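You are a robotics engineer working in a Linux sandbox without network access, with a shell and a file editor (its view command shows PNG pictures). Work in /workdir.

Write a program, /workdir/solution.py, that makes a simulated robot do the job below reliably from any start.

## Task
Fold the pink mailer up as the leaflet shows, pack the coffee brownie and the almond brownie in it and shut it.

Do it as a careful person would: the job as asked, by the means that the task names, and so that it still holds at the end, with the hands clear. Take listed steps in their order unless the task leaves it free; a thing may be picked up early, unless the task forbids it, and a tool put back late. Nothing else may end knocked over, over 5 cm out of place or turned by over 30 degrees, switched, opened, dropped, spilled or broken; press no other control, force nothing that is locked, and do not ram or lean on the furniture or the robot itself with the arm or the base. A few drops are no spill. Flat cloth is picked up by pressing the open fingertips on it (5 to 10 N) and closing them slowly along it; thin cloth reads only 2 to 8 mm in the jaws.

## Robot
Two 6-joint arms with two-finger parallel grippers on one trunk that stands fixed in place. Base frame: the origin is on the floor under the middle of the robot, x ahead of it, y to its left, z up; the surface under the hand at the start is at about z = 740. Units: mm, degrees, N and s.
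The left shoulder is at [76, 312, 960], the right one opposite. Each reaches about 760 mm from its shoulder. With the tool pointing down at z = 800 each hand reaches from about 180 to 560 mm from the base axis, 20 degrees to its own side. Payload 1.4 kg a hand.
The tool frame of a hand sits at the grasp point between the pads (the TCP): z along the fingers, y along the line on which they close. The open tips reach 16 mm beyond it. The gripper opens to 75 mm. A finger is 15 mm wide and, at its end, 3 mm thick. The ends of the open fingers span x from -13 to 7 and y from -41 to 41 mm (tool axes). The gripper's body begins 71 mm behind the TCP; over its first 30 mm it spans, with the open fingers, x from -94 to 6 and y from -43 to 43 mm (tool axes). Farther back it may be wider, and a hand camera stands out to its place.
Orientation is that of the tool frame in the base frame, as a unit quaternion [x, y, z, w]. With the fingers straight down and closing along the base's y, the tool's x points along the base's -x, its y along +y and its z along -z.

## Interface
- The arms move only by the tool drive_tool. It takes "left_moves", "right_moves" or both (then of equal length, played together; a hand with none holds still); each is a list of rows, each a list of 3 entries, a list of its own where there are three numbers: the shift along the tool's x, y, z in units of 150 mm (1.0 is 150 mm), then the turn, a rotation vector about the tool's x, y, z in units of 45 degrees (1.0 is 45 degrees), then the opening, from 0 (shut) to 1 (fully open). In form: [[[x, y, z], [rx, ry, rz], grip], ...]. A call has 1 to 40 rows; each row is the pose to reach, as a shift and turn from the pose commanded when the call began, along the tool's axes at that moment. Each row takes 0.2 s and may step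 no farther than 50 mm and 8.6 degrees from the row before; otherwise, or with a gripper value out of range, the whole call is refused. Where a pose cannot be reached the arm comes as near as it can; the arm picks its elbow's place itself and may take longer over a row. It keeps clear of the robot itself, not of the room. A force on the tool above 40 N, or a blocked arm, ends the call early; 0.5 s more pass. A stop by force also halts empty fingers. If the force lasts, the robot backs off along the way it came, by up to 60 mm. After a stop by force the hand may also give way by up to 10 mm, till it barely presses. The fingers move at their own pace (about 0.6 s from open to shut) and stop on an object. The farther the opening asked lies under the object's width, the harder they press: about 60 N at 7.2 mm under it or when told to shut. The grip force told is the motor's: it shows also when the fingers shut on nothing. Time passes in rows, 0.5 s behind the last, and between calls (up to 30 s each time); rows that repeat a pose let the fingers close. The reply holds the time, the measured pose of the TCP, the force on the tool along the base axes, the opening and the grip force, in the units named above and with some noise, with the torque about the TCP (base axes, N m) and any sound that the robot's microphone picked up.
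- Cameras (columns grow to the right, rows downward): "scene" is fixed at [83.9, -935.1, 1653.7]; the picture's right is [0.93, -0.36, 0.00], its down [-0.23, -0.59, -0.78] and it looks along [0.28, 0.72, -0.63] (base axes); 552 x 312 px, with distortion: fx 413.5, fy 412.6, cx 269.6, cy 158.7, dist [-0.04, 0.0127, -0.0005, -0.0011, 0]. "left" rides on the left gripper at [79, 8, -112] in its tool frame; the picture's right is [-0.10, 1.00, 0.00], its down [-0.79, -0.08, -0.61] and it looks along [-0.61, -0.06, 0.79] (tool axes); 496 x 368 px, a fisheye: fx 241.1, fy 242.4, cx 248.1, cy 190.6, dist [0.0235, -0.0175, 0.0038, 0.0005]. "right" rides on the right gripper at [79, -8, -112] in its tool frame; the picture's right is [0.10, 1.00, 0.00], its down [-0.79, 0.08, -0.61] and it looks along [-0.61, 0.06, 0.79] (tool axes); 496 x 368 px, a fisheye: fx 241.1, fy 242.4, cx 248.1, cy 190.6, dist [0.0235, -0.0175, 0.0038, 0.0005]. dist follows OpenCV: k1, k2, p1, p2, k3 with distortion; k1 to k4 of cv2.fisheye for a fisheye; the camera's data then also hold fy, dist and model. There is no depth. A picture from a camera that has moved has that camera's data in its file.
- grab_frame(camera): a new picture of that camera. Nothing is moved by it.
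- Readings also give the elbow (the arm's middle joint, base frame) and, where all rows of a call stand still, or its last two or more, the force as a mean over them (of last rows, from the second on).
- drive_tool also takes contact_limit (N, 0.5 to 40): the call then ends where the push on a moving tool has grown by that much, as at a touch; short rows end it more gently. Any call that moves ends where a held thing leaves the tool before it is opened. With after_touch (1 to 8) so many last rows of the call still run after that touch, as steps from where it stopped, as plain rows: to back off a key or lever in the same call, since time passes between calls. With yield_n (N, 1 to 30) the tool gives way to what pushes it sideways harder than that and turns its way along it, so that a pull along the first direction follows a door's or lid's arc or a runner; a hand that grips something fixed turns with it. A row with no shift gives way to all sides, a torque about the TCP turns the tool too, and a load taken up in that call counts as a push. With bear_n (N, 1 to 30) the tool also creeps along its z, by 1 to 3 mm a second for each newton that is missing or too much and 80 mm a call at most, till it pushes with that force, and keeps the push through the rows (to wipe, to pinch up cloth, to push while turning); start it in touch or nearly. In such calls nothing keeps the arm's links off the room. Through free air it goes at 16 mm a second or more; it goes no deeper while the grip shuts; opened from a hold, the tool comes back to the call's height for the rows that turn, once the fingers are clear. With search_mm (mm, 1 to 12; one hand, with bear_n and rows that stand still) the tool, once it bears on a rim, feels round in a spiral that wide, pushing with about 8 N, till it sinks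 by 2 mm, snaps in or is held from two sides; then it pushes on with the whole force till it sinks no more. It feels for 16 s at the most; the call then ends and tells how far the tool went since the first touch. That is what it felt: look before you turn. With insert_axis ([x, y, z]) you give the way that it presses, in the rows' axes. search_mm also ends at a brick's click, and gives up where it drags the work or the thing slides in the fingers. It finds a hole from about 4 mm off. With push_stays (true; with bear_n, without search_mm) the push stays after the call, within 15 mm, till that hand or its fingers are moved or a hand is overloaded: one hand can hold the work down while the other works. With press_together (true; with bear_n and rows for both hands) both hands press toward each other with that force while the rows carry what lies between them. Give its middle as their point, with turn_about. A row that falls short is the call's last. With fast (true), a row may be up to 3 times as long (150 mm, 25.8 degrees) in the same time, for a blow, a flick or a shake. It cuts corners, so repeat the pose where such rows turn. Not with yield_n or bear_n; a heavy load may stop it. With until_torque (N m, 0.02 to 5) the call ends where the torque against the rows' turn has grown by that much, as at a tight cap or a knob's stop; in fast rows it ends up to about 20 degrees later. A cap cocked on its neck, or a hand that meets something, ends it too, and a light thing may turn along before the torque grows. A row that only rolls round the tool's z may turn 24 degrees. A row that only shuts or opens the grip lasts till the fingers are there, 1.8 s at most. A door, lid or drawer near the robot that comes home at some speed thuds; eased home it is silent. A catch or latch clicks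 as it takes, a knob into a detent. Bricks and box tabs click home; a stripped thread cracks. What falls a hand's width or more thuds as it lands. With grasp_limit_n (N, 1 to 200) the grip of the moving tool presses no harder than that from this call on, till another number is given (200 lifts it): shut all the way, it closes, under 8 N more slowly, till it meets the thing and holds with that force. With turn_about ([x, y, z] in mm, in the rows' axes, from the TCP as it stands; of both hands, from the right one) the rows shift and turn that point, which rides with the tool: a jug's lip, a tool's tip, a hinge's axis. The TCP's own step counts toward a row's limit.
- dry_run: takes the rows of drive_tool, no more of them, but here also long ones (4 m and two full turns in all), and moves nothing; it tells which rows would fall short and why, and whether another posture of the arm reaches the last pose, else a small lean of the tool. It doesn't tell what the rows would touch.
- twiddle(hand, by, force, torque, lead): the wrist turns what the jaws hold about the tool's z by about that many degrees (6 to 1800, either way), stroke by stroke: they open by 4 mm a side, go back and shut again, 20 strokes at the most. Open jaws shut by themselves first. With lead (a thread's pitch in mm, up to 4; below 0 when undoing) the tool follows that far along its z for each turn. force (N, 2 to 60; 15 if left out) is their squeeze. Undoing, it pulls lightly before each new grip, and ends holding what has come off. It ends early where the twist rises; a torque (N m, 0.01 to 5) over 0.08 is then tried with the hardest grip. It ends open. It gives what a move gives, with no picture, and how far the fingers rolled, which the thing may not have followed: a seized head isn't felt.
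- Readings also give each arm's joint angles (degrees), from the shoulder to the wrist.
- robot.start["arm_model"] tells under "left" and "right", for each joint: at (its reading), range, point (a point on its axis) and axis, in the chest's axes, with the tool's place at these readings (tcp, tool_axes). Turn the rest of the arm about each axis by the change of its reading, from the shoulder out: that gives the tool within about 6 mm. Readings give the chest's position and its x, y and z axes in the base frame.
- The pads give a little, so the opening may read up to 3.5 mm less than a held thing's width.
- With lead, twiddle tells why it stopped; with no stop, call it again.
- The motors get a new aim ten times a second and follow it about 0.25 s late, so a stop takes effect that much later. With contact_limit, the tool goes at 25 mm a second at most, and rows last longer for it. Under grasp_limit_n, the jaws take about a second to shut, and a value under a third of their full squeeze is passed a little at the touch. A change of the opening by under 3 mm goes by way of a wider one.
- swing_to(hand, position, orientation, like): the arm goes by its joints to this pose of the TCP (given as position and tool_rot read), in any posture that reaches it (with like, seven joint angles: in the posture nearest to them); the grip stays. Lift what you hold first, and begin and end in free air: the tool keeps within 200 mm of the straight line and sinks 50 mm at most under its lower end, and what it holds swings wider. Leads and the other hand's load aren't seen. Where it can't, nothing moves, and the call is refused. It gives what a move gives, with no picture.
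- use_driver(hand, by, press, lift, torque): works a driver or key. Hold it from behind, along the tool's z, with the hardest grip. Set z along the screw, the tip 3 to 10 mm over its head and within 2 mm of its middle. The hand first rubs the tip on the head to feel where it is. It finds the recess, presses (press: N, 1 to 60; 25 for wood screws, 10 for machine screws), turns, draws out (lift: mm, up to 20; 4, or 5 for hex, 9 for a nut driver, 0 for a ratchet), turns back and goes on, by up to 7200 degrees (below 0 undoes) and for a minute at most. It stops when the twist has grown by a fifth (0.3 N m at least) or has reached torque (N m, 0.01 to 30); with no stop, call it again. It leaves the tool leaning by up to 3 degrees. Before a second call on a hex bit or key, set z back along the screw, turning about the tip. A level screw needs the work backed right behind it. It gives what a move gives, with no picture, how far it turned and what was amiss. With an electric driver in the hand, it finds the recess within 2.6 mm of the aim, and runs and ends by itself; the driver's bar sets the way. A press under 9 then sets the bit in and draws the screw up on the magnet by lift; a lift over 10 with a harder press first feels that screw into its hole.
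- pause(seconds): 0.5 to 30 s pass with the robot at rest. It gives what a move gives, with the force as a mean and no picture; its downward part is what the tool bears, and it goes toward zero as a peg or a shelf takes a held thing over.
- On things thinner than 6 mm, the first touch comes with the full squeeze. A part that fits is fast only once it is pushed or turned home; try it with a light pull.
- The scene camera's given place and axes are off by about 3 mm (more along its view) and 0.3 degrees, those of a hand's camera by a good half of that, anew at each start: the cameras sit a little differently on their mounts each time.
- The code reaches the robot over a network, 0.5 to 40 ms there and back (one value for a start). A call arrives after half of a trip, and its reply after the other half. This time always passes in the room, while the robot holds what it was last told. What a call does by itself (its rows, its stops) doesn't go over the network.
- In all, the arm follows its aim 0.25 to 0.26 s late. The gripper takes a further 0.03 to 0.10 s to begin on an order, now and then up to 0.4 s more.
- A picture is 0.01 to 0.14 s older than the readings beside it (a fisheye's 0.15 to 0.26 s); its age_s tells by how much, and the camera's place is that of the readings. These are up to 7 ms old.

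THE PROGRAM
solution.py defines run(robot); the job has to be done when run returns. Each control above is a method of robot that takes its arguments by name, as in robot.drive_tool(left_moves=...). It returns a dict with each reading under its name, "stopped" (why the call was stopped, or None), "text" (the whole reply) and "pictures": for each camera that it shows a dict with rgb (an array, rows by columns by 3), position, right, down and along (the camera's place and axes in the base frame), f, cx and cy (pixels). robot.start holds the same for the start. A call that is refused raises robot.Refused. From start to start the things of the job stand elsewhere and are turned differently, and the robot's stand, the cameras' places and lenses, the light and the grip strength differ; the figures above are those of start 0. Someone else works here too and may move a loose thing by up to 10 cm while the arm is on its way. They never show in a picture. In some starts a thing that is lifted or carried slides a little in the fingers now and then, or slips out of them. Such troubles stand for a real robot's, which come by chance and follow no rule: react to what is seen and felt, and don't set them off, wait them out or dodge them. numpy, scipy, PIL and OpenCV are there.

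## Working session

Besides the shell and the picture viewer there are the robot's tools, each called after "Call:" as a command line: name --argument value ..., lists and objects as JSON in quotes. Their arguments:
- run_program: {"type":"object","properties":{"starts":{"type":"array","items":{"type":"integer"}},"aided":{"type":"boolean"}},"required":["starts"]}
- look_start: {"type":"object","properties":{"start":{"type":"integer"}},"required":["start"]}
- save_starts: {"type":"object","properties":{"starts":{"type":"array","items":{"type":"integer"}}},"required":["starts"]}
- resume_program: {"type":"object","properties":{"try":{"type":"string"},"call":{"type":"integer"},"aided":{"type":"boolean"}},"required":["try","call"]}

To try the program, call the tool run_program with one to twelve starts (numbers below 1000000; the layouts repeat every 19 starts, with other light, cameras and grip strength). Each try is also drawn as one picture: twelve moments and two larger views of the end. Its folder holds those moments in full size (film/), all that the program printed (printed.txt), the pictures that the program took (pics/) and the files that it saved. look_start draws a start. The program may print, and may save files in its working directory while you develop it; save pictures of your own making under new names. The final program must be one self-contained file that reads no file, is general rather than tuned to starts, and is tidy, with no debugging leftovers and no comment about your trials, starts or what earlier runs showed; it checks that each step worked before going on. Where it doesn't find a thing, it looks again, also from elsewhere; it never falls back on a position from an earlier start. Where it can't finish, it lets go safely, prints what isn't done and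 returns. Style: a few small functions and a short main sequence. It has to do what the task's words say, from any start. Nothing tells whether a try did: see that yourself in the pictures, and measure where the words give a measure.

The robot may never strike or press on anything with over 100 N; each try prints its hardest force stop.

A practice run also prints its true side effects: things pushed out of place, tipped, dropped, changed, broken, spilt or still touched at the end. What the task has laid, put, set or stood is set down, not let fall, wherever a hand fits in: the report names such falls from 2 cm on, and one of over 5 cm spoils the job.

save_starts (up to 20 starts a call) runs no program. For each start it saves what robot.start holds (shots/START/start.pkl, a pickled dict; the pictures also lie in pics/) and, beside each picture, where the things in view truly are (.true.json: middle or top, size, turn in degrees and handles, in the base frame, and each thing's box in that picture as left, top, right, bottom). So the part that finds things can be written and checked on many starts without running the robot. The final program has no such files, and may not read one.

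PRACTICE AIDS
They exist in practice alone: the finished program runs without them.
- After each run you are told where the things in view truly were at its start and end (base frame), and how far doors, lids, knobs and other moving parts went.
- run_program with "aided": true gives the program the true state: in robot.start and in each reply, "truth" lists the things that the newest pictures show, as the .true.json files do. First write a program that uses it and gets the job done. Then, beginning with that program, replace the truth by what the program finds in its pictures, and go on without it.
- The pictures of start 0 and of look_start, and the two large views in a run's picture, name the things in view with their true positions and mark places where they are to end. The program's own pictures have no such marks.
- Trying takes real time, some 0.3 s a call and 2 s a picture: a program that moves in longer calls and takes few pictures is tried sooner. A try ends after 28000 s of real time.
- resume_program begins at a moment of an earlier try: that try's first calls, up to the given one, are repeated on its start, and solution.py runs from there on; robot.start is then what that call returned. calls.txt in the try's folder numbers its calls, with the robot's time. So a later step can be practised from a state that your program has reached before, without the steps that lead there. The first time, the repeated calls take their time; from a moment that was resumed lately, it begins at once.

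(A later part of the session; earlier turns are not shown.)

```bash
cd /workdir/dev; cat p5_see.py; cat p4_model.py; cat p3_cam.py
```

```text
# ---------------------------------------------------------------- seeing

def stencil(outlines, yaw, step):
    """A kernel that averages a plan view over these outlines."""
    half = int(max(np.linalg.norm(outline, axis=1).max() for outline in outlines) / step) + 2
    kernel = np.zeros((2 * half + 1, 2 * half + 1), np.uint8)
    for outline in outlines:
        cv2.fillPoly(kernel, [np.int32(16 * (outline @ turn(Z * yaw)[:2, :2].T / step + half))], 1, cv2.LINE_8, 4)
    return np.float32(kernel / kernel.sum())


def best_match(rate, xs, ys, yaws):
    """The best of the marks that a function gives for each yaw to all places of a plan view, and its pose."""
    marks = np.array([rate(yaw) for yaw in yaws])
    k, j, i = np.unravel_index(marks.argmax(), marks.shape)
    return marks.max(), lying(xs[i], ys[j], yaws[k])


def find_blank(camera):
    """The flat blank's rough pose, or None."""
    xs, ys = np.arange(-100, 900, 8), np.arange(-700, 700, 8)
    plan, outlines = camera.plan(camera.card, xs, ys, TABLE + CARD), [points[:, :2] for points in BORDERS.values()]
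    mark, box = best_match(lambda yaw: cv2.filter2D(plan, -1, stencil(outlines, yaw, 8)), xs, ys, np.arange(0, 360, 4))
    return box if mark > 0.55 else None


def find_leaflet(camera, box):
    """The x at which the bare table ends beyond the flat blank."""
    xs, ys = np.arange(box[0, 3], 1000, 2), np.arange(-100, 101, 10)
    other = camera.plan(camera.pink - camera.yellow > 0.22, xs, ys, TABLE)
    blank_end = apply(box, OUTLINE)[:, 0].max()
    other[:, xs < blank_end] = 0
    other[:, -40:] = 1
    lasting = cv2.blur(other, (30, 1), anchor=(0, 0))
    return np.percentile(xs[((other > 0.5) & (lasting > 0.8)).argmax(1)], 30)


def rectangle(left, right, low, high):
    return np.array([(left, low), (right, low), (right, high), (left, high)])


WRAPPER = rectangle(-50, 50, -18, 18)
AROUND = [rectangle(-50, 50, 22, 30), rectangle(-50, 50, -30, -22), rectangle(55, 63, -18, 18), rectangle(-63, -55, -18, 18)]
LETTERS = [rectangle(-45, -25, -4, 4), rectangle(25, 45, -4, 4), rectangle(-25, 25, -16, 16)]


def dark_print(camera):
    """Thin dark strokes on a pale ground, away from the fingers; only a hand's camera is near enough for them."""
    strokes = cv2.morphologyEx(camera.light, cv2.MORPH_BLACKHAT, np.ones((9, 9)))
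    pale = (abs(camera.pink - 0.12) < 0.2) & (camera.yellow > -0.35) & (cv2.blur(camera.lit, (25, 25)) > 0.8)
    return np.clip(strokes - 0.05, 0, 0.3) * pale * camera.fisheye


def find_brownie(camera, name, near, reach, far):
    """A brownie's pose within reach of a place: where its wrapper stands out on all four sides. None if nowhere."""
    if name == "almond":
        colour, strokes = np.clip(-0.4 * camera.yellow - 0.7 * camera.pink, -0.1, 0.4), 0 * camera.light
    else:
        colour, strokes = 0.6 * camera.light - camera.yellow - 3 * np.maximum(abs(camera.pink - 0.08) - 0.14, 0), dark_print(camera)
    bare = (camera.lit > 0.9) & (camera.yellow > -0.2) & (abs(camera.pink) < 0.15)

    def search(near, reach, step, yaws):
        def mean(image, outline, yaw):
            return cv2.filter2D(image, -1, stencil([outline], yaw, step))

        def rate(yaw):
            sides = [mean(around, side, yaw) for side in AROUND]
            lettered = np.min([mean(ink, part, yaw) for part in LETTERS], 0)
            return mean(inside, WRAPPER, yaw) - 0.7 * np.max(sides, 0) - 0.3 * np.mean(sides, 0) + 3 * lettered - unlikely

        xs, ys = (np.arange(middle - reach - 70, middle + reach + 71, step) for middle in near[:2])
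        plan, ink, wood, card = (camera.plan(image, xs, ys, TABLE + 19) for image in (colour, strokes, bare, camera.card > 0.5))
        weighted, wood, card = (cv2.blur(image, (180 // step, 180 // step)) for image in (plan * wood, wood, card))
        around = np.maximum(plan, weighted / (wood + 1e-3) - 0.08)
        inside = cv2.morphologyEx(plan, cv2.MORPH_CLOSE, np.ones((10 // step | 1,) * 2))
        unlikely = 2 * np.maximum(0.5 - wood - card, 0) + (xs > far - 45) + (np.hypot(xs - near[0], ys[:, None] - near[1]) > reach)
        return best_match(rate, xs, ys, yaws)

    _, found = search(near, reach, 3, np.arange(0, 180, 10))
    mark, found = search(found[:, 3], 9, 1, heading(found[:, 0]) + np.arange(-9, 10, 1.5))
    note('mark', round(float(mark), 2))
    return found if mark > (0.15 if camera.fisheye else 0.09) else None


def shows_packed(camera, box, name):
    """Whether a wrapper of this brownie's colour is seen within the walls of the box."""
    us, vs = np.meshgrid(np.arange(-84, 85, 2), np.arange(-58, 59, 2))
    pink = sample(camera.pink, camera.project(apply(box, np.dstack([us, vs, 0 * us + 21]))))
    tint = cv2.medianBlur(np.float32(pink / max(np.percentile(pink, 75), 0.3)), 5)
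    patch = tint < -0.1 if name == "almond" else abs(tint - 0.28) < 0.36
    area = 4 * cv2.morphologyEx(np.uint8(patch), cv2.MORPH_OPEN, np.ones((5, 5))).sum()
    note(name, 'area', area)
    return area > 1400


def silhouette(camera, borders, contents):
    mask = np.zeros(camera.card.shape, np.uint8)
    pixels = np.int32(16 * camera.project(np.vstack(borders)))
    for part in np.split(pixels, np.cumsum([len(points) for points in borders[:-1]])):
        cv2.fillPoly(mask, [part], 1, cv2.LINE_8, 4)
    return cv2.fillConvexPoly(mask, cv2.convexHull(np.int32(camera.project(contents))), 0)


def climb(rate, x, moves, steps):
    """Goes uphill along these moves, in ever finer steps."""
    best = rate(x)
    for step in steps:
        before = None
        while best != before:
            before = best
            for move in [sign * step * move for move in moves for sign in (1, -1)]:
                while (mark := rate(x + move)) > best:
                    best, x = mark, x + move
    return x


def fit_mailer(cameras, box, angles, unsure=(), locked=()):
    """The mailer's pose and angles whose silhouettes cover the most pink; the share of pink in them, and its area.

    Angles that are neither flat nor locked are refined; those that are unsure are tried over their whole range.
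    """
    names = [name for name in PANELS if (angles[name] or name in unsure) and name not in locked]
    first = np.array([*box[:2, 3], heading(box[:, 0]), *[angles[name] for name in names]], float)
    moves = dict(zip(["x", "y", "yaw", *names], np.diag([1, 1, 0.5] + [1.5] * len(names))))
    if "back" in moves and "lid" in moves:
        moves["slant"] = moves["back"] - moves["lid"]

    def masks(x):
        borders = shape(lying(*x[:3]), {**angles, **dict(zip(names, x[3:]))})
        return [silhouette(camera, borders, apply(lying(*x[:3]), CONTENTS * ("front" in locked))) for camera in cameras]

    def rate(x):
        covered = sum(cv2.mean(camera.card, mask)[0] * cv2.countNonZero(mask) for camera, mask in zip(cameras, masks(x)))
        return covered - 3 * np.abs(x - first)[3:].sum() - 1000 * np.maximum(-8 - x[3:], 0).sum()

    x = first
    for _ in range(2):
        x = climb(rate, x, list(moves.values())[:3], (16, 4))
        for name in [name for name in names if name in unsure]:
            x = max([x] + [x + moves[name] / 1.5 * (angle - x[3 + names.index(name)]) for angle in range(0, 121, 6)], key=rate)
    x = climb(rate, x, moves.values(), (4, 2, 1, 0.5))
    inside = np.concatenate([camera.card[mask > 0] for camera, mask in zip(cameras, masks(x))])
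    return lying(*x[:3]), {**angles, **dict(zip(names, x[3:]))}, inside.sum() / max(abs(inside).sum(), 2000), inside.sum()


def find_edges(camera, points, outward, reach):
    """Where the pink ends, near these points of the camera's frame: pixels, and which were found."""
    px = camera.pixels(points)
    normal = camera.pixels(points + outward) - px
    normal /= np.linalg.norm(normal, axis=1)[:, None] + 1e-9
    d = np.arange(-reach - 3, reach + 3.01, 0.5)
    line = px[:, None] + d[None, :, None] * normal[:, None]
    pink, lit = sample(camera.pink, line), sample(camera.lit, line)
    fall = (pink[:, 4:-8] - pink[:, 8:-4]) * (np.minimum(lit[:, :-12], lit[:, 12:]) > 0.5)
    k, i = fall[:, 1:-1].argmax(1) + 1, np.arange(len(px))
    a, b, c = fall[i, k - 1], fall[i, k], fall[i, k + 1]
    shift = d[6:-6][k] + 0.25 * np.clip((a - c) / (a - 2 * b + c - 1e-9), -2, 2)
    return px + shift[:, None] * normal, b > 0.12


def fit_blank(camera, seen):
    """The flat blank's pose in the camera's frame and its covariance; None where too few edges agree."""
    def covered(x):
        spots = apply(nudge(x) @ seen, OUTLINE - 8 * OUTWARD)
        return sample(camera.card, camera.pixels(spots)[:, None]).sum() - 0.1 * (x[3:] ** 2).sum()

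    seen = nudge(climb(covered, np.zeros(6), np.diag([3, 3, 0, 1, 1, 1]), (4, 2, 1))) @ seen
    along = np.cross(Z, OUTWARD)
    for reach in (20, 14, 8, 4, 3):
        points = apply(seen, OUTLINE)
        tangent = camera.pixels(points + along @ seen[:3, :3].T) - camera.pixels(points)
        target, found = find_edges(camera, points, OUTWARD @ seen[:3, :3].T, reach)
        normal = (tangent[:, ::-1] * [1, -1] / (np.linalg.norm(tangent, axis=1)[:, None] + 1e-9))[found]
        for _ in range(5):
            miss, J = slopes(lambda x: ((camera.pixels(apply(nudge(x) @ seen, OUTLINE[found])) - target[found]) * normal).sum(1), np.zeros(6))
            weight = 1 / (1 + (miss / (0.3 + reach / 8)) ** 2)
            firm = (J.T * weight) @ J + np.diag([1, 1, 1, 10, 10, 10]) * (0.3 if reach > 10 else 1e-3)
            seen = nudge(-np.linalg.solve(firm, (J.T * weight) @ miss)) @ seen
    note(f'{(abs(miss) < 0.8).sum()}/{found.sum()}')
    if (abs(miss) < 0.8).sum() < max(200, 0.7 * found.sum()):
        return None
    return seen, 8 * np.linalg.inv(firm) + np.diag([0.4, 0.4, 0.4, 0.1, 0.1, 0.1]) ** 2


# ---------------------------------------------------------------- the mailer
# Its frame: x to the right, y towards the lid, z up, from the middle of the floor's card.

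TABLE, CARD = 740.0, 3.0
SIDE, END, HEIGHT = 98.3, 61.5, 63.0
EAR, RIM, INNER, LID, WING = 94.8, 161.5, 168.1, 244.2, 87.0


def mirrored(half):
    return half + [(-x, y) for x, y in half[::-1]]


def panels():
    """Each panel's parent, a point and the axis of its crease, and its outline in the flat blank."""
    notch = [(0, -114.8), (7.1, -117.5), (10.5, -124.5)]
    parts = {"floor": (None, None, None, mirrored([(SIDE, -END), (SIDE, END)])),
             "front": ("floor", (0, -END), -X, mirrored(notch + [(EAR, -124.5), (EAR, -END)])),
             "back": ("floor", (0, END), X, mirrored([(EAR, END), (EAR, END + HEIGHT)])),
             "lid": ("back", (0, END + HEIGHT), X, mirrored([(WING, END + HEIGHT), (WING, LID)])),
             "tuck": ("lid", (0, LID), X, mirrored([(82.8, LID), (82.8, 284), (77, 295), (67, 301)]))}
    ear = [(EAR, 64), (153.2, 64), (153.2, 107.5), (128, 121.2), (EAR, 123.5)]
    wing = [(WING, 126), (107.5, 132.8), (126.3, 152), (141.7, 176.5), (141.7, 220), (WING, 238)]
    inner = [(INNER, 59.3), (230.4, 56.8), (230.4, 44), (233.2, 43), (233.2, 22), (230.4, 21)]
    for s in (1, -1):
        def part(parent, x, outline, flip=1):
            return parent, (s * x, 0), -s * Y, [(s * u, flip * v) for u, v in outline][::s * flip]

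        parts["front ear", s] = part("front", EAR, ear, -1)
        parts["back ear", s] = part("back", EAR, ear)
        parts["wing", s] = part("lid", WING, wing)
        parts["outer", s] = part("floor", SIDE, [(SIDE, -END), (RIM, -END), (RIM, END), (SIDE, END)])
        parts["rim", s] = part(("outer", s), RIM, [(RIM, -59.6), (INNER, -59.3), (INNER, 59.3), (RIM, 59.6)])
        parts["inner", s] = part(("rim", s), INNER, [(u, -v) for u, v in inner] + inner[::-1])
    return parts


PANELS = panels()
LARGE = [name for name in PANELS if name != "floor" and "ear" not in name[0]]


def folded(name, angles):
    """Takes points of a panel from the flat blank to where these angles put them."""
    parent, point, axis, _ = PANELS[name]
    if parent is None:
        return np.eye(4)
    return folded(parent, angles) @ hinge((*point, 0), axis * angles.get(name, 0))


def border(name, step):
    """Points all round a panel of the flat blank, and the outward directions there."""
    corners = np.pad(PANELS[name][3], ((0, 0), (0, 1)))
    return np.array([(a + (b - a) * share, unit(np.cross(b - a, Z))) for a, b in zip(corners, np.roll(corners, -1, 0)) if (a != b).any()
                     for share in np.linspace(0, 1, int(np.linalg.norm(b - a) / step) + 1, endpoint=False)]).transpose(1, 0, 2)


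def cut_edge():
    """Points along the flat blank's outer edge, and the outward directions there."""
    def on_card(p):
        return any(cv2.pointPolygonTest(np.float32(outline), tuple(p[:2]), False) >= 0 for *_, outline in PANELS.values())

    return np.array([(p + Z * CARD / 2, out) for name in PANELS for p, out in zip(*border(name, 3))
                     if not (on_card(p + out) or on_card(p + 5 * out))]).transpose(1, 0, 2)


BORDERS = {name: border(name, 30)[0] for name in PANELS}
OUTLINE, OUTWARD = cut_edge()
CONTENTS = np.array([(u, v, z) for u in (-66, 66) for v in (-46, 52) for z in (5, 22)])


def shape(box, angles):
    """The borders of all panels in the base frame."""
    poses = {None: box}
    for name, (parent, point, axis, _) in PANELS.items():
        poses[name] = poses[parent] @ hinge((*point, 0), axis * angles.get(name, 0)) if parent else box
    return [apply(poses[name], BORDERS[name]) for name in PANELS]


def lying(x, y, yaw):
    return pose([x, y, TABLE + CARD / 2], turn(Z * yaw))


# ---------------------------------------------------------------- cameras

class Camera:
    """A picture with its lens, its pose (x right, y down, z along the view) and the colours that matter."""

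    def __init__(self, picture):
        self.focal = np.array([picture["f"], picture.get("fy", picture["f"])], float)
        self.centre = np.array([picture["cx"], picture["cy"]], float)
        self.dist = np.array(picture.get("dist", np.zeros(5)), float)
        self.fisheye = picture.get("model") == "fisheye"
        axes = np.column_stack([picture["right"], picture["down"], picture["along"]])
        self.pose = pose(picture["position"], Rotation.from_matrix(axes).as_matrix())
        rgb = cv2.GaussianBlur(np.float32(picture["rgb"]), (0, 0), 0.7)
        red, green, blue = cv2.split(np.log(rgb + 12))
        self.lit = np.clip((rgb.max(2) / np.float32(np.percentile(rgb.max(2), 90)) - 0.27) / 0.15, 0, 1)
        self.light, self.pink, self.yellow = green, red + blue - 2 * green, green - blue
        wood = (self.lit > 0.9) & (self.yellow > np.percentile(self.yellow[self.lit > 0.9], 75))
        self.pink -= np.median(self.pink[wood])
        self.yellow -= np.median(self.yellow[wood])
        glare = np.clip((rgb[..., 0] - 235) / 15, 0, 1)
        self.card = np.clip((self.pink + 0.1 * glare - 0.27) / 0.1, -1, 1) * self.lit

    def pixels(self, p):
        """Pixels of points given in the camera's own frame."""
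        k, r = self.dist, np.hypot(p[..., 0], p[..., 1]) + 1e-9
        theta = np.minimum(np.arctan2(r, p[..., 2]), 1.4 if self.fisheye else 1.1)
        if self.fisheye:
            t2 = theta ** 2
            xy = p[..., :2] * (theta * (1 + t2 * (k[0] + t2 * (k[1] + t2 * (k[2] + t2 * k[3])))) / r)[..., None]
        else:
            x, y, r2 = p[..., 0] * np.tan(theta) / r, p[..., 1] * np.tan(theta) / r, np.tan(theta) ** 2
            g = 1 + r2 * (k[0] + r2 * (k[1] + r2 * k[4]))
            xy = np.stack([x * g + 2 * k[2] * x * y + k[3] * (r2 + 2 * x * x),
                           y * g + 2 * k[3] * x * y + k[2] * (r2 + 2 * y * y)], -1)
        return xy * self.focal + self.centre

    def project(self, points):
        return self.pixels(apply(inv(self.pose), points))

    def plan(self, image, xs, ys, level):
        """An image as seen from above, a row for each y."""
        return sample(image, self.project(np.dstack([*np.meshgrid(xs, ys), np.full((len(ys), len(xs)), level)])))


def sample(image, pixels):
    return cv2.remap(np.float32(image), np.float32(pixels), None, cv2.INTER_LINEAR)
```

```bash
cd /workdir/dev; cat p7_fold.py p8_pack.py
```

```text
# ---------------------------------------------------------------- folding

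def spring(angle, rest, stiffness):
    """The torque that a crease takes at this angle when it last came to rest at that one."""
    return stiffness * np.clip(angle - rest, 0, 0.44 * angle + 6)


def table(x, *rows):
    """Interpolates rows of numbers by their first column."""
    first, *others = np.transpose(rows)
    return [np.interp(x, first, column) for column in others]


def loosen_side(hands, arm):
    span = Span(hands, arm, (INNER, -14), -X, -90, 62, 15)
    span.lift(45)
    span.drop(22)


def loosen_back(hands, arm):
    span = Span(hands, arm, (118, 63), -Y, 0, 58)
    span.lift(58)
    span.drop(22, 64)


def loosen_front(hands, arm):
    span = Span(hands, arm, (60, -END), Y, 0, 60, 22)
    span.lift(41, 3)
    span.drop(22)


def push_back(hands, arm, top, holder):
    """Sweeps the back wall up to this angle from the side."""
    def at(angle):
        r, u, lean = table(angle, (4, 80, 100, 60), (8, 75, 90, 62), (20, 68, 86, 70), (32, 60, 82, 75), (60, 50, 78, 76),
                           (100, 52, 74, 72), (120, 54, 72, 60), (140, 54, 70, 52))
        return leaning([u, END + r * cos(angle), r * sin(angle)], lean, -5, -90)

    def add(path, angle, rest, more=0):
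        force = more + (spring(angle, rest, 4.4) + 30 * cos(angle) * (angle > rest)) / 55
        path.to(at(angle), push=(Z * cos(angle) - Y * sin(angle)) * force, pace=8)

    rest = hands.angles["back"]
    first = max(4, rest - 16)
    entry = pose(X * 90) @ at(first)
    hands.place(hands.path(arm, CORNER).jaws(0).swing(pose([20, 0, 70]) @ entry).to(entry, pace=15))
    hold(hands, hands.other(arm), *holder)
    path = hands.path(arm, CORNER).to(at(first), pace=12)
    for angle in np.linspace(first, top, 12):
        add(path, angle, rest + 5)
    add(path, top, rest + 5, 5 * (top > 120))
    hands.play(path.wait(3))
    report(hands, 'back top', 'scene')
    path, rest = hands.path(arm, CORNER), 0.56 * top - 3
    for angle in np.linspace(top, rest - 18, 7):
        add(path, angle, rest)
    hands.play(path.to(push=[0, 0, 0]).by(X * 110, pace=15).by([20, 0, 70]))
    hands.play(lift_off(hands, hands.other(arm), 60))
    report(hands, 'back free', 'scene')


def start_back(hands, arm):
    push_back(hands, arm, 88, ((15, -28), 25, -5, 52))


def finish_back(hands, arm):
    push_back(hands, arm, 140, ((52, -98), 45, -12, 42, 15))


def at_front(angle):
    """The pose of the near fingertip on the outside of the front wall."""
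    r, tilt, lean = table(angle, (0, 59, 22, 12), (16, 54, 25, 12), (30, 52, 27, 12), (50, 50, 26, 17), (70, 48, 18, 22),
                          (90, 48, 10, 27), (115, 49, 8, 32), (140, 50, 8, 32))
    return spot([68, -END - r * cos(angle), r * sin(angle)], (lean, -tilt), 0)


def push_front(hands, arm):
    """Gets the near finger's pad under the front wall's edge and sweeps the wall up."""
    def add(path, angle, rest, more=0):
        path.to(at_front(angle), push=(Z * cos(angle) + Y * sin(angle)) * (more + spring(angle, rest, 4.4) / 55), pace=8)

    tip, first = CHISEL, max(4, hands.angles["front"] - 22)
    entry = pose(-Y * 16) @ at_front(first)
    hands.place(hands.path(arm, tip).jaws(40).swing(pose([0, 30, 100]) @ entry).to(pose(Z * 40) @ entry).to(pose(Z * 16) @ entry, pace=12), within=3)
    hands.place(hands.path(arm, tip).to(entry, pace=4))
    hold(hands, hands.other(arm), (12, 28), 40, 0, 24)
    path = hands.path(arm, tip)
    for angle in np.linspace(first, 140, 12):
        add(path, angle, hands.angles["front"], *table(angle, (4, 0), (16, 1.3), (45, 1.8), (70, 0.6), (90, 0)))
    add(path, 140, hands.angles["front"], 5)
    hands.play(path.wait(3))
    report(hands, 'front top', 'scene')
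    path, short = hands.path(arm, tip), np.linalg.norm(arm.lag) > 22
    for angle in np.linspace(140, 66, 6):
        add(path, angle, 76)
    hands.play(path.by(Z * 40, pace=15).by([60, 0, 50]))
    hands.play(lift_off(hands, hands.other(arm), 80))
    report(hands, 'front free', 'scene')
    if short:
        raise Bumped("the front wall did not go all the way")


def fold_ear(hands, arm, wall):
    """Bends the ear of the front or back wall well past square."""
    end, ear, upright = ENDS[wall], (wall + " ear", 1), hands.angles[wall] > 86
    reach, high, rest = (37, 38, 75) if upright else (44, 20, 0)
    keys = ([(0, -35, 42), (60, -5, 42), (160, 0, 42)] if wall == "front" else
            [(30, -10, 54), (90, -42, 52), (160, -68, 46)] if upright else [(30, -3, 42), (90, -40, 42), (160, -68, 42)])

    def add(path, angle, rest):
        panel = folded(ear, {wall: hands.angles[wall], ear: angle})
        yaw, lean = table(angle, *keys)
        return path.to(leaning(np.maximum(apply(panel, [EAR + reach, end * (END + high), -5]), [0, -200, 8]), lean, yaw, -90),
                       push=panel[:3, 2] * spring(angle, rest, 1.44) / (reach + 2), pace=10)

    sweep = np.linspace(0.7 * rest - 32, 160, 10)
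    first = add(hands.path(arm), sweep[0], rest).T
    hands.place(hands.path(arm).jaws(0).swing(pose([70, 0, 60]) @ first).to(pose([45, 0, 10]) @ first), within=3)
    path = hands.path(arm).to(first, pace=12)
    for angle in sweep:
        add(path, angle, rest)
    hands.play(path.wait(2))
    report(hands, wall + ' ear top', 'scene')
    if np.linalg.norm(arm.lag) > 25:
        raise Bumped("the fingertip missed the ear")
    path = hands.path(arm)
    for angle in range(140, 59, -20):
        add(path, angle, 82)
    hands.play(path.by([60, 0, 30], pace=20))
    report(hands, wall + ' ear free', 'scene')


def fold_ears(hands, arm):
    hold(hands, hands.other(arm), (140, -12), 15, 0, 55)
    fold_ear(hands, arm, "back")
    fold_ear(hands, arm, "front")
    hands.play(lift_off(hands, hands.other(arm), 90))


def sideways(p, lean, pitch=20):
    """A pose with the jaws closing across a side wall, pitched away from the lid."""
    return pose(p, turn(Y * lean) @ turn(X * pitch) @ leaning(p, 0, -90)[:3, :3])


def square_walls(hands, arm):
    """Stands the front and back walls upright by bearing on their ears; the other hand keeps them so."""
    def path(wall):
        return hands.path(arms[wall], SLOPE + Y * (31 if wall == "back" else 10))

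    def at(wall, share):
        ear, first = (wall + " ear", 1), hands.angles[wall]
        panel = folded(ear, {wall: first + share * (94 - first), ear: np.clip(hands.angles[ear[0], arms[wall].side], 70, 98)})
        return leaning(apply(panel, [EAR + 30, ENDS[wall] * 121.4, 0]), 42, 0, 180)

    holder = hands.other(arm)
    arms = {"front": arm, "back": holder}
    hands.place(*[path(wall).jaws(62 * (wall == "back")).swing(pose([50, -20, 60]) @ at(wall, 0)).to(pose(Z * 20) @ at(wall, 0), pace=15)
                  for wall in arms], within=2.5)
    hands.play(*[path(wall).to(at(wall, 0), pace=4).to(push=-Z * 6).wait(1) for wall in arms])
    report(hands, 'landed', 'scene')
    paths = {"front": path("front"), "back": path("back").wait(3)}
    for wall in arms:
        for share in np.linspace(0, 1, 8)[1:]:
            paths[wall].to(at(wall, share), push=[0, -1.5 * ENDS[wall], -6 - 5 * share], pace=7)
    hands.play(*[path.wait(2) for path in paths.values()])
    report(hands, 'squared', 'scene')
    hands.play(hands.path(holder, SLOPE).to(push=-Z * 20).wait(2))
    hands.play(lift_off(hands, arm, 30).by([70, 0, 20]), hands.path(holder, SLOPE).wait(4).jaws(48, 3))
    report(hands, 'pressed', 'scene')


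def lean_lid(hands, arm):
    """Tips the lid back as far as it stays by itself, so that a rising side clears the wing."""
    def at(angle):
        return leaning(apply(folded("lid", {"back": 90, "lid": angle}), [55, LID - 25, 2]), 50, -60, -90)

    path = hands.path(arm).jaws(0).swing(pose([110, -30, -20]) @ at(16)).to(at(16))
    hands.play(path.to(at(0), pace=10).to(at(-17), push=Y * 0.8, pace=7).wait(2))
    report(hands, 'lid leant', 'scene')
    hands.play(hands.path(arm).to(at(4), push=[0, 0, 0], pace=12).by([130, -20, 0]))


ROLL = ((7, 18, 24, 0, 62, 20, 0.4, -0.8), (20, 27, 24, 0, 68, 22, 0.7, -1), (35, 43, 27, 14, 75, 27, 0.9, -0.6),
        (48, 55, 31, 56, 76, 32, 0.9, 0), (66, 76, 30, 56, 72, 37, 1.6, 0.4), (76, 90, 30, 50, 58, 46, 2, 1),
        (84, 104, 30, 45, 44, 50, 2.4, 1.6), (89, 120, 30, 39, 31, 50, 2.6, 2.4), (90, 136, 32, 32, 22, 49, 2.6, 2.5),
        (90, 152, 36, 24, 14, 48, 2.4, 2.5), (90, 168, 40, 17, 6, 48, 2, 2.5))


def roll_side(hands, arm):
    """Scoops a side up by its inner wall and pinches it over the ears. False if it caught on the way up.

    The other hand holds lightly at first, so that the ears can ride up on the outer wall.
    """
    def add(path, outer, bend, reach, gap, lean, pitch, inward, down):
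        angles = {("outer", 1): outer, ("rim", 1): bend / 2, ("inner", 1): bend / 2}
        touch = apply(folded(("inner", 1), angles), [INNER + reach, 24, -2])
        return path.jaws(gap).to(sideways(touch, lean, pitch) @ pose(-Y * gap / 2), push=[-inward, 0, -down], pace=16)

    def follow(path, keys):
        return reduce(lambda path, key: add(path, *key), keys, path)

    hands.place(hands.path(arm, PAD).jaws(0).swing(sideways([270, 24, 80], 60)).to(sideways([255, 24, 30], 60)), within=3)
    hands.place(hands.path(arm, PAD).to(sideways([245, 24, 6], 60), pace=6))
    path, holder = follow(hands.path(arm, PAD).to(sideways([216, 24, 6], 60), pace=10), ROLL[:5]), onward(hands, hands.other(arm))
    firm = holder.push
    holder.to(push=-Z * 9).wait(len(path.rows) - len(holder.rows) - 2).to(push=firm)
    hands.play(add(path, *ROLL[5]).wait(1), holder, grasp_limit_n=35)
    report(hands, 'half rolled', 'scene')
    if (arm.felt() @ path.frame[:3, :3])[0] < -7:
        hands.play(follow(hands.path(arm, PAD), ROLL[4::-1]).to(push=[0, 0, 0]).by(X * 70, pace=15).by(Z * 60))
        report(hands, 'backed off', 'scene')
        return False
    hands.play(follow(hands.path(arm, PAD), ROLL[6:]).wait(1))
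    report(hands, 'rolled', 'scene')
    return True


def on_rim(lean=0):
    """The pose of the gripper's heel on the rim of a side that stands between its jaws."""
    return sideways([95.5, -42, 66], lean, 48)


def press_rim(hands, arm, gap, force, lean=0):
    """The jaws hold a side together while the gripper's body bears on its rim."""
    path = hands.path(arm, HEEL).to(on_rim(lean), push=-Z * min(force, 14), pace=8)
    hands.play(path.jaws(gap, 2).to(push=-Z * force).wait(3))
    report(hands, f'rim {gap} {force} {lean}', 'scene')


def take_side(hands, arm, force):
    """Holds the box by a side that is home."""
    above = pose(Z * 70) @ on_rim()
    hands.place(hands.path(arm, HEEL).jaws(36).swing(pose([10, 0, 40]) @ above).to(above), within=2.5)
    hands.play(hands.path(arm, HEEL).by(-Z * 64, pace=10).by(-Z * 6, pace=3).jaws(12, 3), grasp_limit_n=35)
    press_rim(hands, arm, 8, force)


def lock_side(hands, arm, holder):
    """Presses a rolled side home, with the jaws firm and light by turns, till its tabs are heard to click."""
    with suppress(Bumped):
        hands.play(hands.path(arm, HEEL).jaws(16).to(on_rim(), push=-Z * 10, pace=8).wait(3))
    with suppress(Bumped):
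        press_rim(hands, arm, 7, 14)
    if "click" not in hands.heard and (arm.lag[2] < -22 or arm.lag[2] > -1 and arm.gap < 8.5):
        raise Bumped("the side is not between the jaws")
    if holder:
        with suppress(Bumped):
            press_rim(hands, arm, 10.2, 25, -2)
        hands.play(hands.path(holder, SLOPE).to(push=[0, 0, 0], rows=10).by(Z * 14, pace=3).by([50, 0, 50]))
    for lean, force in ((-3, 27), (-6, 28), (-3, 29), (-6, 30), (0, 28), (-4, 29.5), (-9, 30)) * 3:
        with suppress(Bumped):
            press_rim(hands, arm, 7, 14, lean)
            if "click" in hands.heard:
                return
            press_rim(hands, arm, 10.2, force, lean)
    raise Bumped("the side's tabs did not click")


def let_go(hands, *arms):
    hands.play(*[hands.path(arm, HEEL).jaws(34, 3).to(push=[0, 0, 0]).by([0, -20, 90], pace=20) for arm in arms])
    report(hands, 'free', 'scene')


def carry_back(hands):
    """Takes a box that has strayed by a side that is home, and moves it to its station."""
    for slack in (1.6, 1.6, 2):
        if at_station(hands, slack):
            return
        arm = max((arm for arm in hands.both if ("outer", arm.side) in hands.locked), key=lambda arm: hands.path(arm, HEEL).room(on_rim()))
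        try:
            take_side(hands, arm, 3)
            hands.box = lying(hands.station[0], 0, hands.station[1])
            hands.play(hands.path(arm, HEEL).to(on_rim(), pace=5).wait(2))
            report(hands, 'carried', 'scene')
            let_go(hands, arm)
        except Bumped:
            withdraw(hands)
        locate(hands)


# ---------------------------------------------------------------- the brownies

LEAN = 12


def viewing(arm, p):
    """A pose from which the hand's camera looks down on a point of the table."""
    target = apply(inv(ROBOT), [p[0], p[1], TABLE]) * [arm.side, 1, 1]
    out = target - [300, 60, 0]
    eye = target + unit(out) * (np.clip(np.linalg.norm(out) - 110, 170, 320) - np.linalg.norm(out)) + Z * 340
    R = turn(np.cross(Z, unit(out)) * 13) @ facing(target - eye, -out)
    return pose(eye - R @ [80, 0, -134], R)


def look_at(hands, place):
    arm = hands.nearest(place)
    if hands.other(arm).place[1, 3] * arm.side < 280:
        park(hands, hands.other(arm))
    with suppress(Bumped):
        hands.play(Path(arm).swing(viewing(arm, place)).jaws(0, 3))
    return hands.look(arm)


def find(hands, name):
    """Looks for a brownie where it was last seen, then all over the table."""
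    last, side = hands.brownies[name], -1 if name == "almond" else 1
    places = [] if last is None else [last[:2, 3]]
    for place in places + [(x, y * side) for y in (350, 20, -350) for x in (480, 300, 620)]:
        hands.brownies[name] = find_brownie(look_at(hands, place), name, place, 260, hands.far)
        if hands.brownies[name] is not None:
            return hands.brownies[name]
    raise NotDone(f"the {name} brownie was not found")


def grasps(arm, brownie, leans):
    """The best way to take a brownie across its width with one of these leans: its frame and the lean. None if out of reach."""
    def mark(frame, lean):
        path = Path(arm, frame, PAD)
        tools = [path.frame @ T @ path.tool for T in (leaning([0, 0, 9], lean), above(lean))]
        trunk = min(max(x - 210, z - 905) for T in tools for x, _, z in apply(T, [(80, 0, -118), (-80, 0, -85), (-44, 0, -170)]))
        return min(*map(arm.room, tools), trunk, 12) - abs(lean) / 8

    best = max(((brownie @ pose(R=turn(Z * flip)), lean) for flip in (0, 180) for lean in leans), key=lambda way: mark(*way))
    return best if mark(*best) > -abs(best[1]) / 8 else None


def above(lean):
    return leaning([0, 0, 34], lean) @ pose(-Z * 55)


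def pick(hands, arm, name, leans):
    """Takes a brownie, after a last look from close above, and lifts it a little. Gives the hand's lean, or None."""
    for _ in range(3):
        brownie = hands.brownies[name]
        way = grasps(arm, brownie, leans)
        if way is None:
            return None
        hands.place(Path(arm, way[0], PAD).jaws(75).swing(above(way[1])).wait(1), within=3)
        found = find_brownie(hands.look(arm), name, brownie[:, 3], 130, hands.far)
        if found is None:
            return None
        hands.brownies[name] = found
        if np.linalg.norm(apart(brownie, found)[:2]) < 15 and abs(found[:, 0] @ brownie[:, 0]) > cos(12):
            break
    frame, lean = found @ pose(R=turn(Z * 180 * (found[:, 0] @ way[0][:, 0] < 0))), way[1]
    hands.place(Path(arm, frame, PAD).to(leaning([0, 0, 30], lean), pace=15), within=2.5)
    hands.play(Path(arm, frame, PAD).to(leaning([0, 0, 9], lean), pace=5).wait(1).jaws(0, 9), grasp_limit_n=20)
    report(hands, 'gripped')
    hands.play(Path(arm, frame, PAD).by(Z * 16, pace=8, push=Z * 1.2).wait(1))
    report(hands, 'lifted', 'scene')
    if 16 < arm.gap < 46:
        return lean
    withdraw(hands)
    return None


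def set_down(hands, arm, frame, down):
    hands.play(Path(arm, frame, PAD).to(down, push=-Z * 2, pace=4).wait(2))
    report(hands, 'down', 'scene')
    hands.play(Path(arm, frame, PAD).jaws(46, 4).to(push=[0, 0, 0]).to(down @ pose(-Z * 25), pace=8).to(down @ pose(-Z * 95), pace=18))


def rake(hands, arm, name):
    """Hooks a fingertip behind a brownie that is too far off to be taken, and draws it towards the shoulder."""
    brownie = hands.brownies[name]
    away = unit((brownie - arm.base)[:3, 3] * [1, 1, 0])
    behind = brownie[:3, 3] + away * (16 + 1 / (abs(away @ brownie[:3, :2]) / [52, 20]).max()) + Z * 7
    slide(hands, {arm: behind - np.arange(0, 140, 9)[:, None] * away}, 3)
    hands.brownies[name] = pose(-away * 120) @ brownie


def clear_away(hands, name, leans=(0, 15, -15, 30, -30, 45)):
    """Sees to it that a brownie lies out of the way of the folding, and within easy reach."""
    for _ in range(6):
        brownie = find(hands, name)
        arm = hands.nearest(brownie[:, 3] - hands.box[:, 3])
        clear = max(400, 25 - (apply(hands.box, OUTLINE)[:, 1] * arm.side).min())
        if (apply(brownie, np.pad(WRAPPER, ((0, 0), (0, 1))))[:, 1] * -arm.side).min() > clear and grasps(arm, brownie, [LEAN]):
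            return
        others = [T[:2, 3] for key, T in hands.brownies.items() if key != name and T is not None]
        goal = next(p for p in (np.array([x, -arm.side * (clear + 45)]) for x in (385, 520, 250)) if all(np.linalg.norm(p - q) > 120 for q in others))
        try:
            if grasps(arm, brownie, leans) is None:
                rake(hands, arm, name)
            elif (lean := pick(hands, arm, name, leans)) is not None:
                down = leaning([abs(goal[1]), goal[0], 8], lean, -90)
                hands.place(Path(arm, ROBOT, PAD).swing(pose(Z * 17) @ down), within=4)
                set_down(hands, arm, ROBOT, down)
                hands.brownies[name] = lying(*goal, 0)
        except Bumped:
            withdraw(hands)
    raise NotDone(f"the {name} brownie could not be moved out of the way")


def pack(hands, name, v, tilt):
    """Lays a brownie lengthwise in the box, so far behind its middle; the hand tilts away from the wall."""
    down = hinge([0, v, 14], X * -tilt) @ leaning([0, v, 14], LEAN)
    for _ in range(5):
        brownie = find(hands, name)
        arm = hands.nearest(brownie[:, 3] - hands.box[:, 3])
        try:
            if grasps(arm, brownie, [LEAN]) is None:
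                clear_away(hands, name)
            elif pick(hands, arm, name, [LEAN]) is not None:
                hands.play(hands.path(arm, PAD).swing(pose([230, -20 - v, 14]) @ down).to(pose([175, -20 - v, 80]) @ down, pace=22))
                hands.place(hands.path(arm, PAD).to(pose([17, -9, 80]) @ down, pace=25), within=2.5)
                hands.play(hands.path(arm, PAD).to(pose([5, -8, 22]) @ down, pace=12).to(pose([2, -4, 8]) @ down, pace=5))
                set_down(hands, arm, hands.box, down)
        except Bumped:
            withdraw(hands)
        locate(hands)
        if shows_packed(look_at(hands, hands.box[:2, 3]), hands.box, name):
            return
    raise NotDone(f"the {name} brownie is not in the box")
```

```bash
cd /workdir/dev; cat t26.py; ls /workdir/runs | tail -14; cat mk.py; cat final.py; cat pics.py; cat a_50.py
```

```text
from t24 import *
import t23
WATCH='''
def report(hands,tag,cam=None):
    A=sim.angles(); tip=apply(folded('tuck',A),[0,301,0])
    if tag.startswith(('tuck folded','unpropped')): sim.note=getattr(sim,'note','')+f"{tag[:4]}:s{A['back']+A['lid']:.0f},b{A['tuck']:.0f} "
'''
def full(a):
    seed,err,code=a; sim,G,hands=world(seed,(460,0,-92),t23.OPEN,1.0,t23.PRE+code); exec(WATCH,G)
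    try: G['begin_lid'](hands,err); G['close_lid'](hands,hands.right)
    except G['NotDone'] as e: sim.note='NOTDONE '+str(e)
    return f'{seed} {err} '+sim.note+brief(summary(sim))
def fulls(cases,code=''):
    with mp.Pool(2) as p:
        for l in p.imap(full,[(s,e,code) for s,e in cases]): print(l[:230],flush=True)
if __name__=='__main__': fulls([(0,[0,0,0]),(1,[0,0,5]),(2,[0,0,-5]),(3,[0,5,2]),(4,[0,-5,4]),(5,[0,0,8]),(6,[4,5,-3]),(7,[-4,-5,-3])])
055_start49
055_start6
056_start50
056_start51
056_start52
056_start53
056_start54
056_start55
056_start56
056_start57
056_start58
056_start62
056_start66
056_start68
#!/usr/bin/env python3
"""mk.py experiment [run:checkpoint ...]: builds solution.py for a development run"""
import sys,glob,base64,pickle
src=''.join(open(f).read() for f in sorted(glob.glob('/workdir/dev/p[0-9]*_*.py')))+open('/workdir/dev/harness.py').read()+open(f'/workdir/dev/{sys.argv[1]}.py').read()
R=[]
for a in sys.argv[2:]:
    run,tag=a.split(':'); f=sorted(glob.glob(f'/workdir/runs/{run}*'))[0]+f'/ck_{tag}.pkl'; b=open(f,'rb').read()
    R.append(base64.b64encode(b).decode()); print('resume',f.split('/')[-2],'call',pickle.loads(b)['n'])
src=src.replace('RESUME = []','RESUME = %r'%R)
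compile(src,'solution.py','exec'); open('/workdir/solution.py','w').write(src)
#!/usr/bin/env python3
"""builds the finished solution.py: the pieces without the lines that only log"""
import glob,re,sys
src=''.join(open(f).read() for f in sorted(glob.glob('/workdir/dev/p[0-9]*_*.py')))
src='\n'.join(l for l in src.split('\n') if not re.match(r'\s*(report|note)\(',l)).rstrip()+'\n'
src=re.sub(r'\n+(# -{20,} )',r'\n\n\n\1',src)
assert not re.search(r'report|note\(|truth',src); compile(src,'solution.py','exec')
open(sys.argv[1] if sys.argv[1:] else '/workdir/solution.py','w').write(src); print(len(src.split('\n')),'lines')
#!/usr/bin/env python3
"""pics.py run scale cols n1 n2 ... [crop=l,t,r,b]: montage of the program's pictures by call number"""
import sys; sys.path.insert(0,'/workdir/dev')
from util import *
S=pickle.load(open(sorted(glob.glob(f'/workdir/runs/{sys.argv[1]}*'))[0]+'/shots.pkl','rb')); crop=None; ims=[]
for a in sys.argv[4:]:
    if a.startswith('crop='): crop=list(map(int,a[5:].split(',')))
for a in sys.argv[4:]:
    if a.isdigit():
        s=min(S,key=lambda s:abs(s['n']-int(a))); im=s['pic']['rgb'][:,:,::-1].copy()
        if crop and s['cam']=='scene': im=im[crop[1]:crop[3],crop[0]:crop[2]].copy()
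        cv2.putText(im,str(s['n']),(3,12),0,0.4,(0,255,255),1); ims.append(im)
mont(ims,float(sys.argv[2]),int(sys.argv[3]))
from util import *
import chain
G=chain.program(); S={s['n']:s for s in pickle.load(open('/workdir/runs/056_start50/shots.pkl','rb'))}; F=pickle.load(open('/workdir/runs/056_start50/fits.pkl','rb'))
ims=[]
for n in (556,616,662):
    f=max([f for f in F if f['ns'][-1]==n],key=lambda f:f['out'][3])
    for k in f['ns']:
        c=G['Camera'](S[k]['pic']); c.pose=S[k]['pose']; im=cv2.cvtColor(np.uint8(127+127*c.card),cv2.COLOR_GRAY2BGR)
        im=np.uint8(0.7*im+0.3*S[k]['pic']['rgb'][:,:,::-1])
        for b in G['shape'](*f['out'][:2]): cv2.polylines(im,[np.int32(c.project(b)*16)],True,(0,255,0),1,cv2.LINE_AA,4)
        ims.append(im[:260,90:420].copy())
mont(ims,1.5,3)
```

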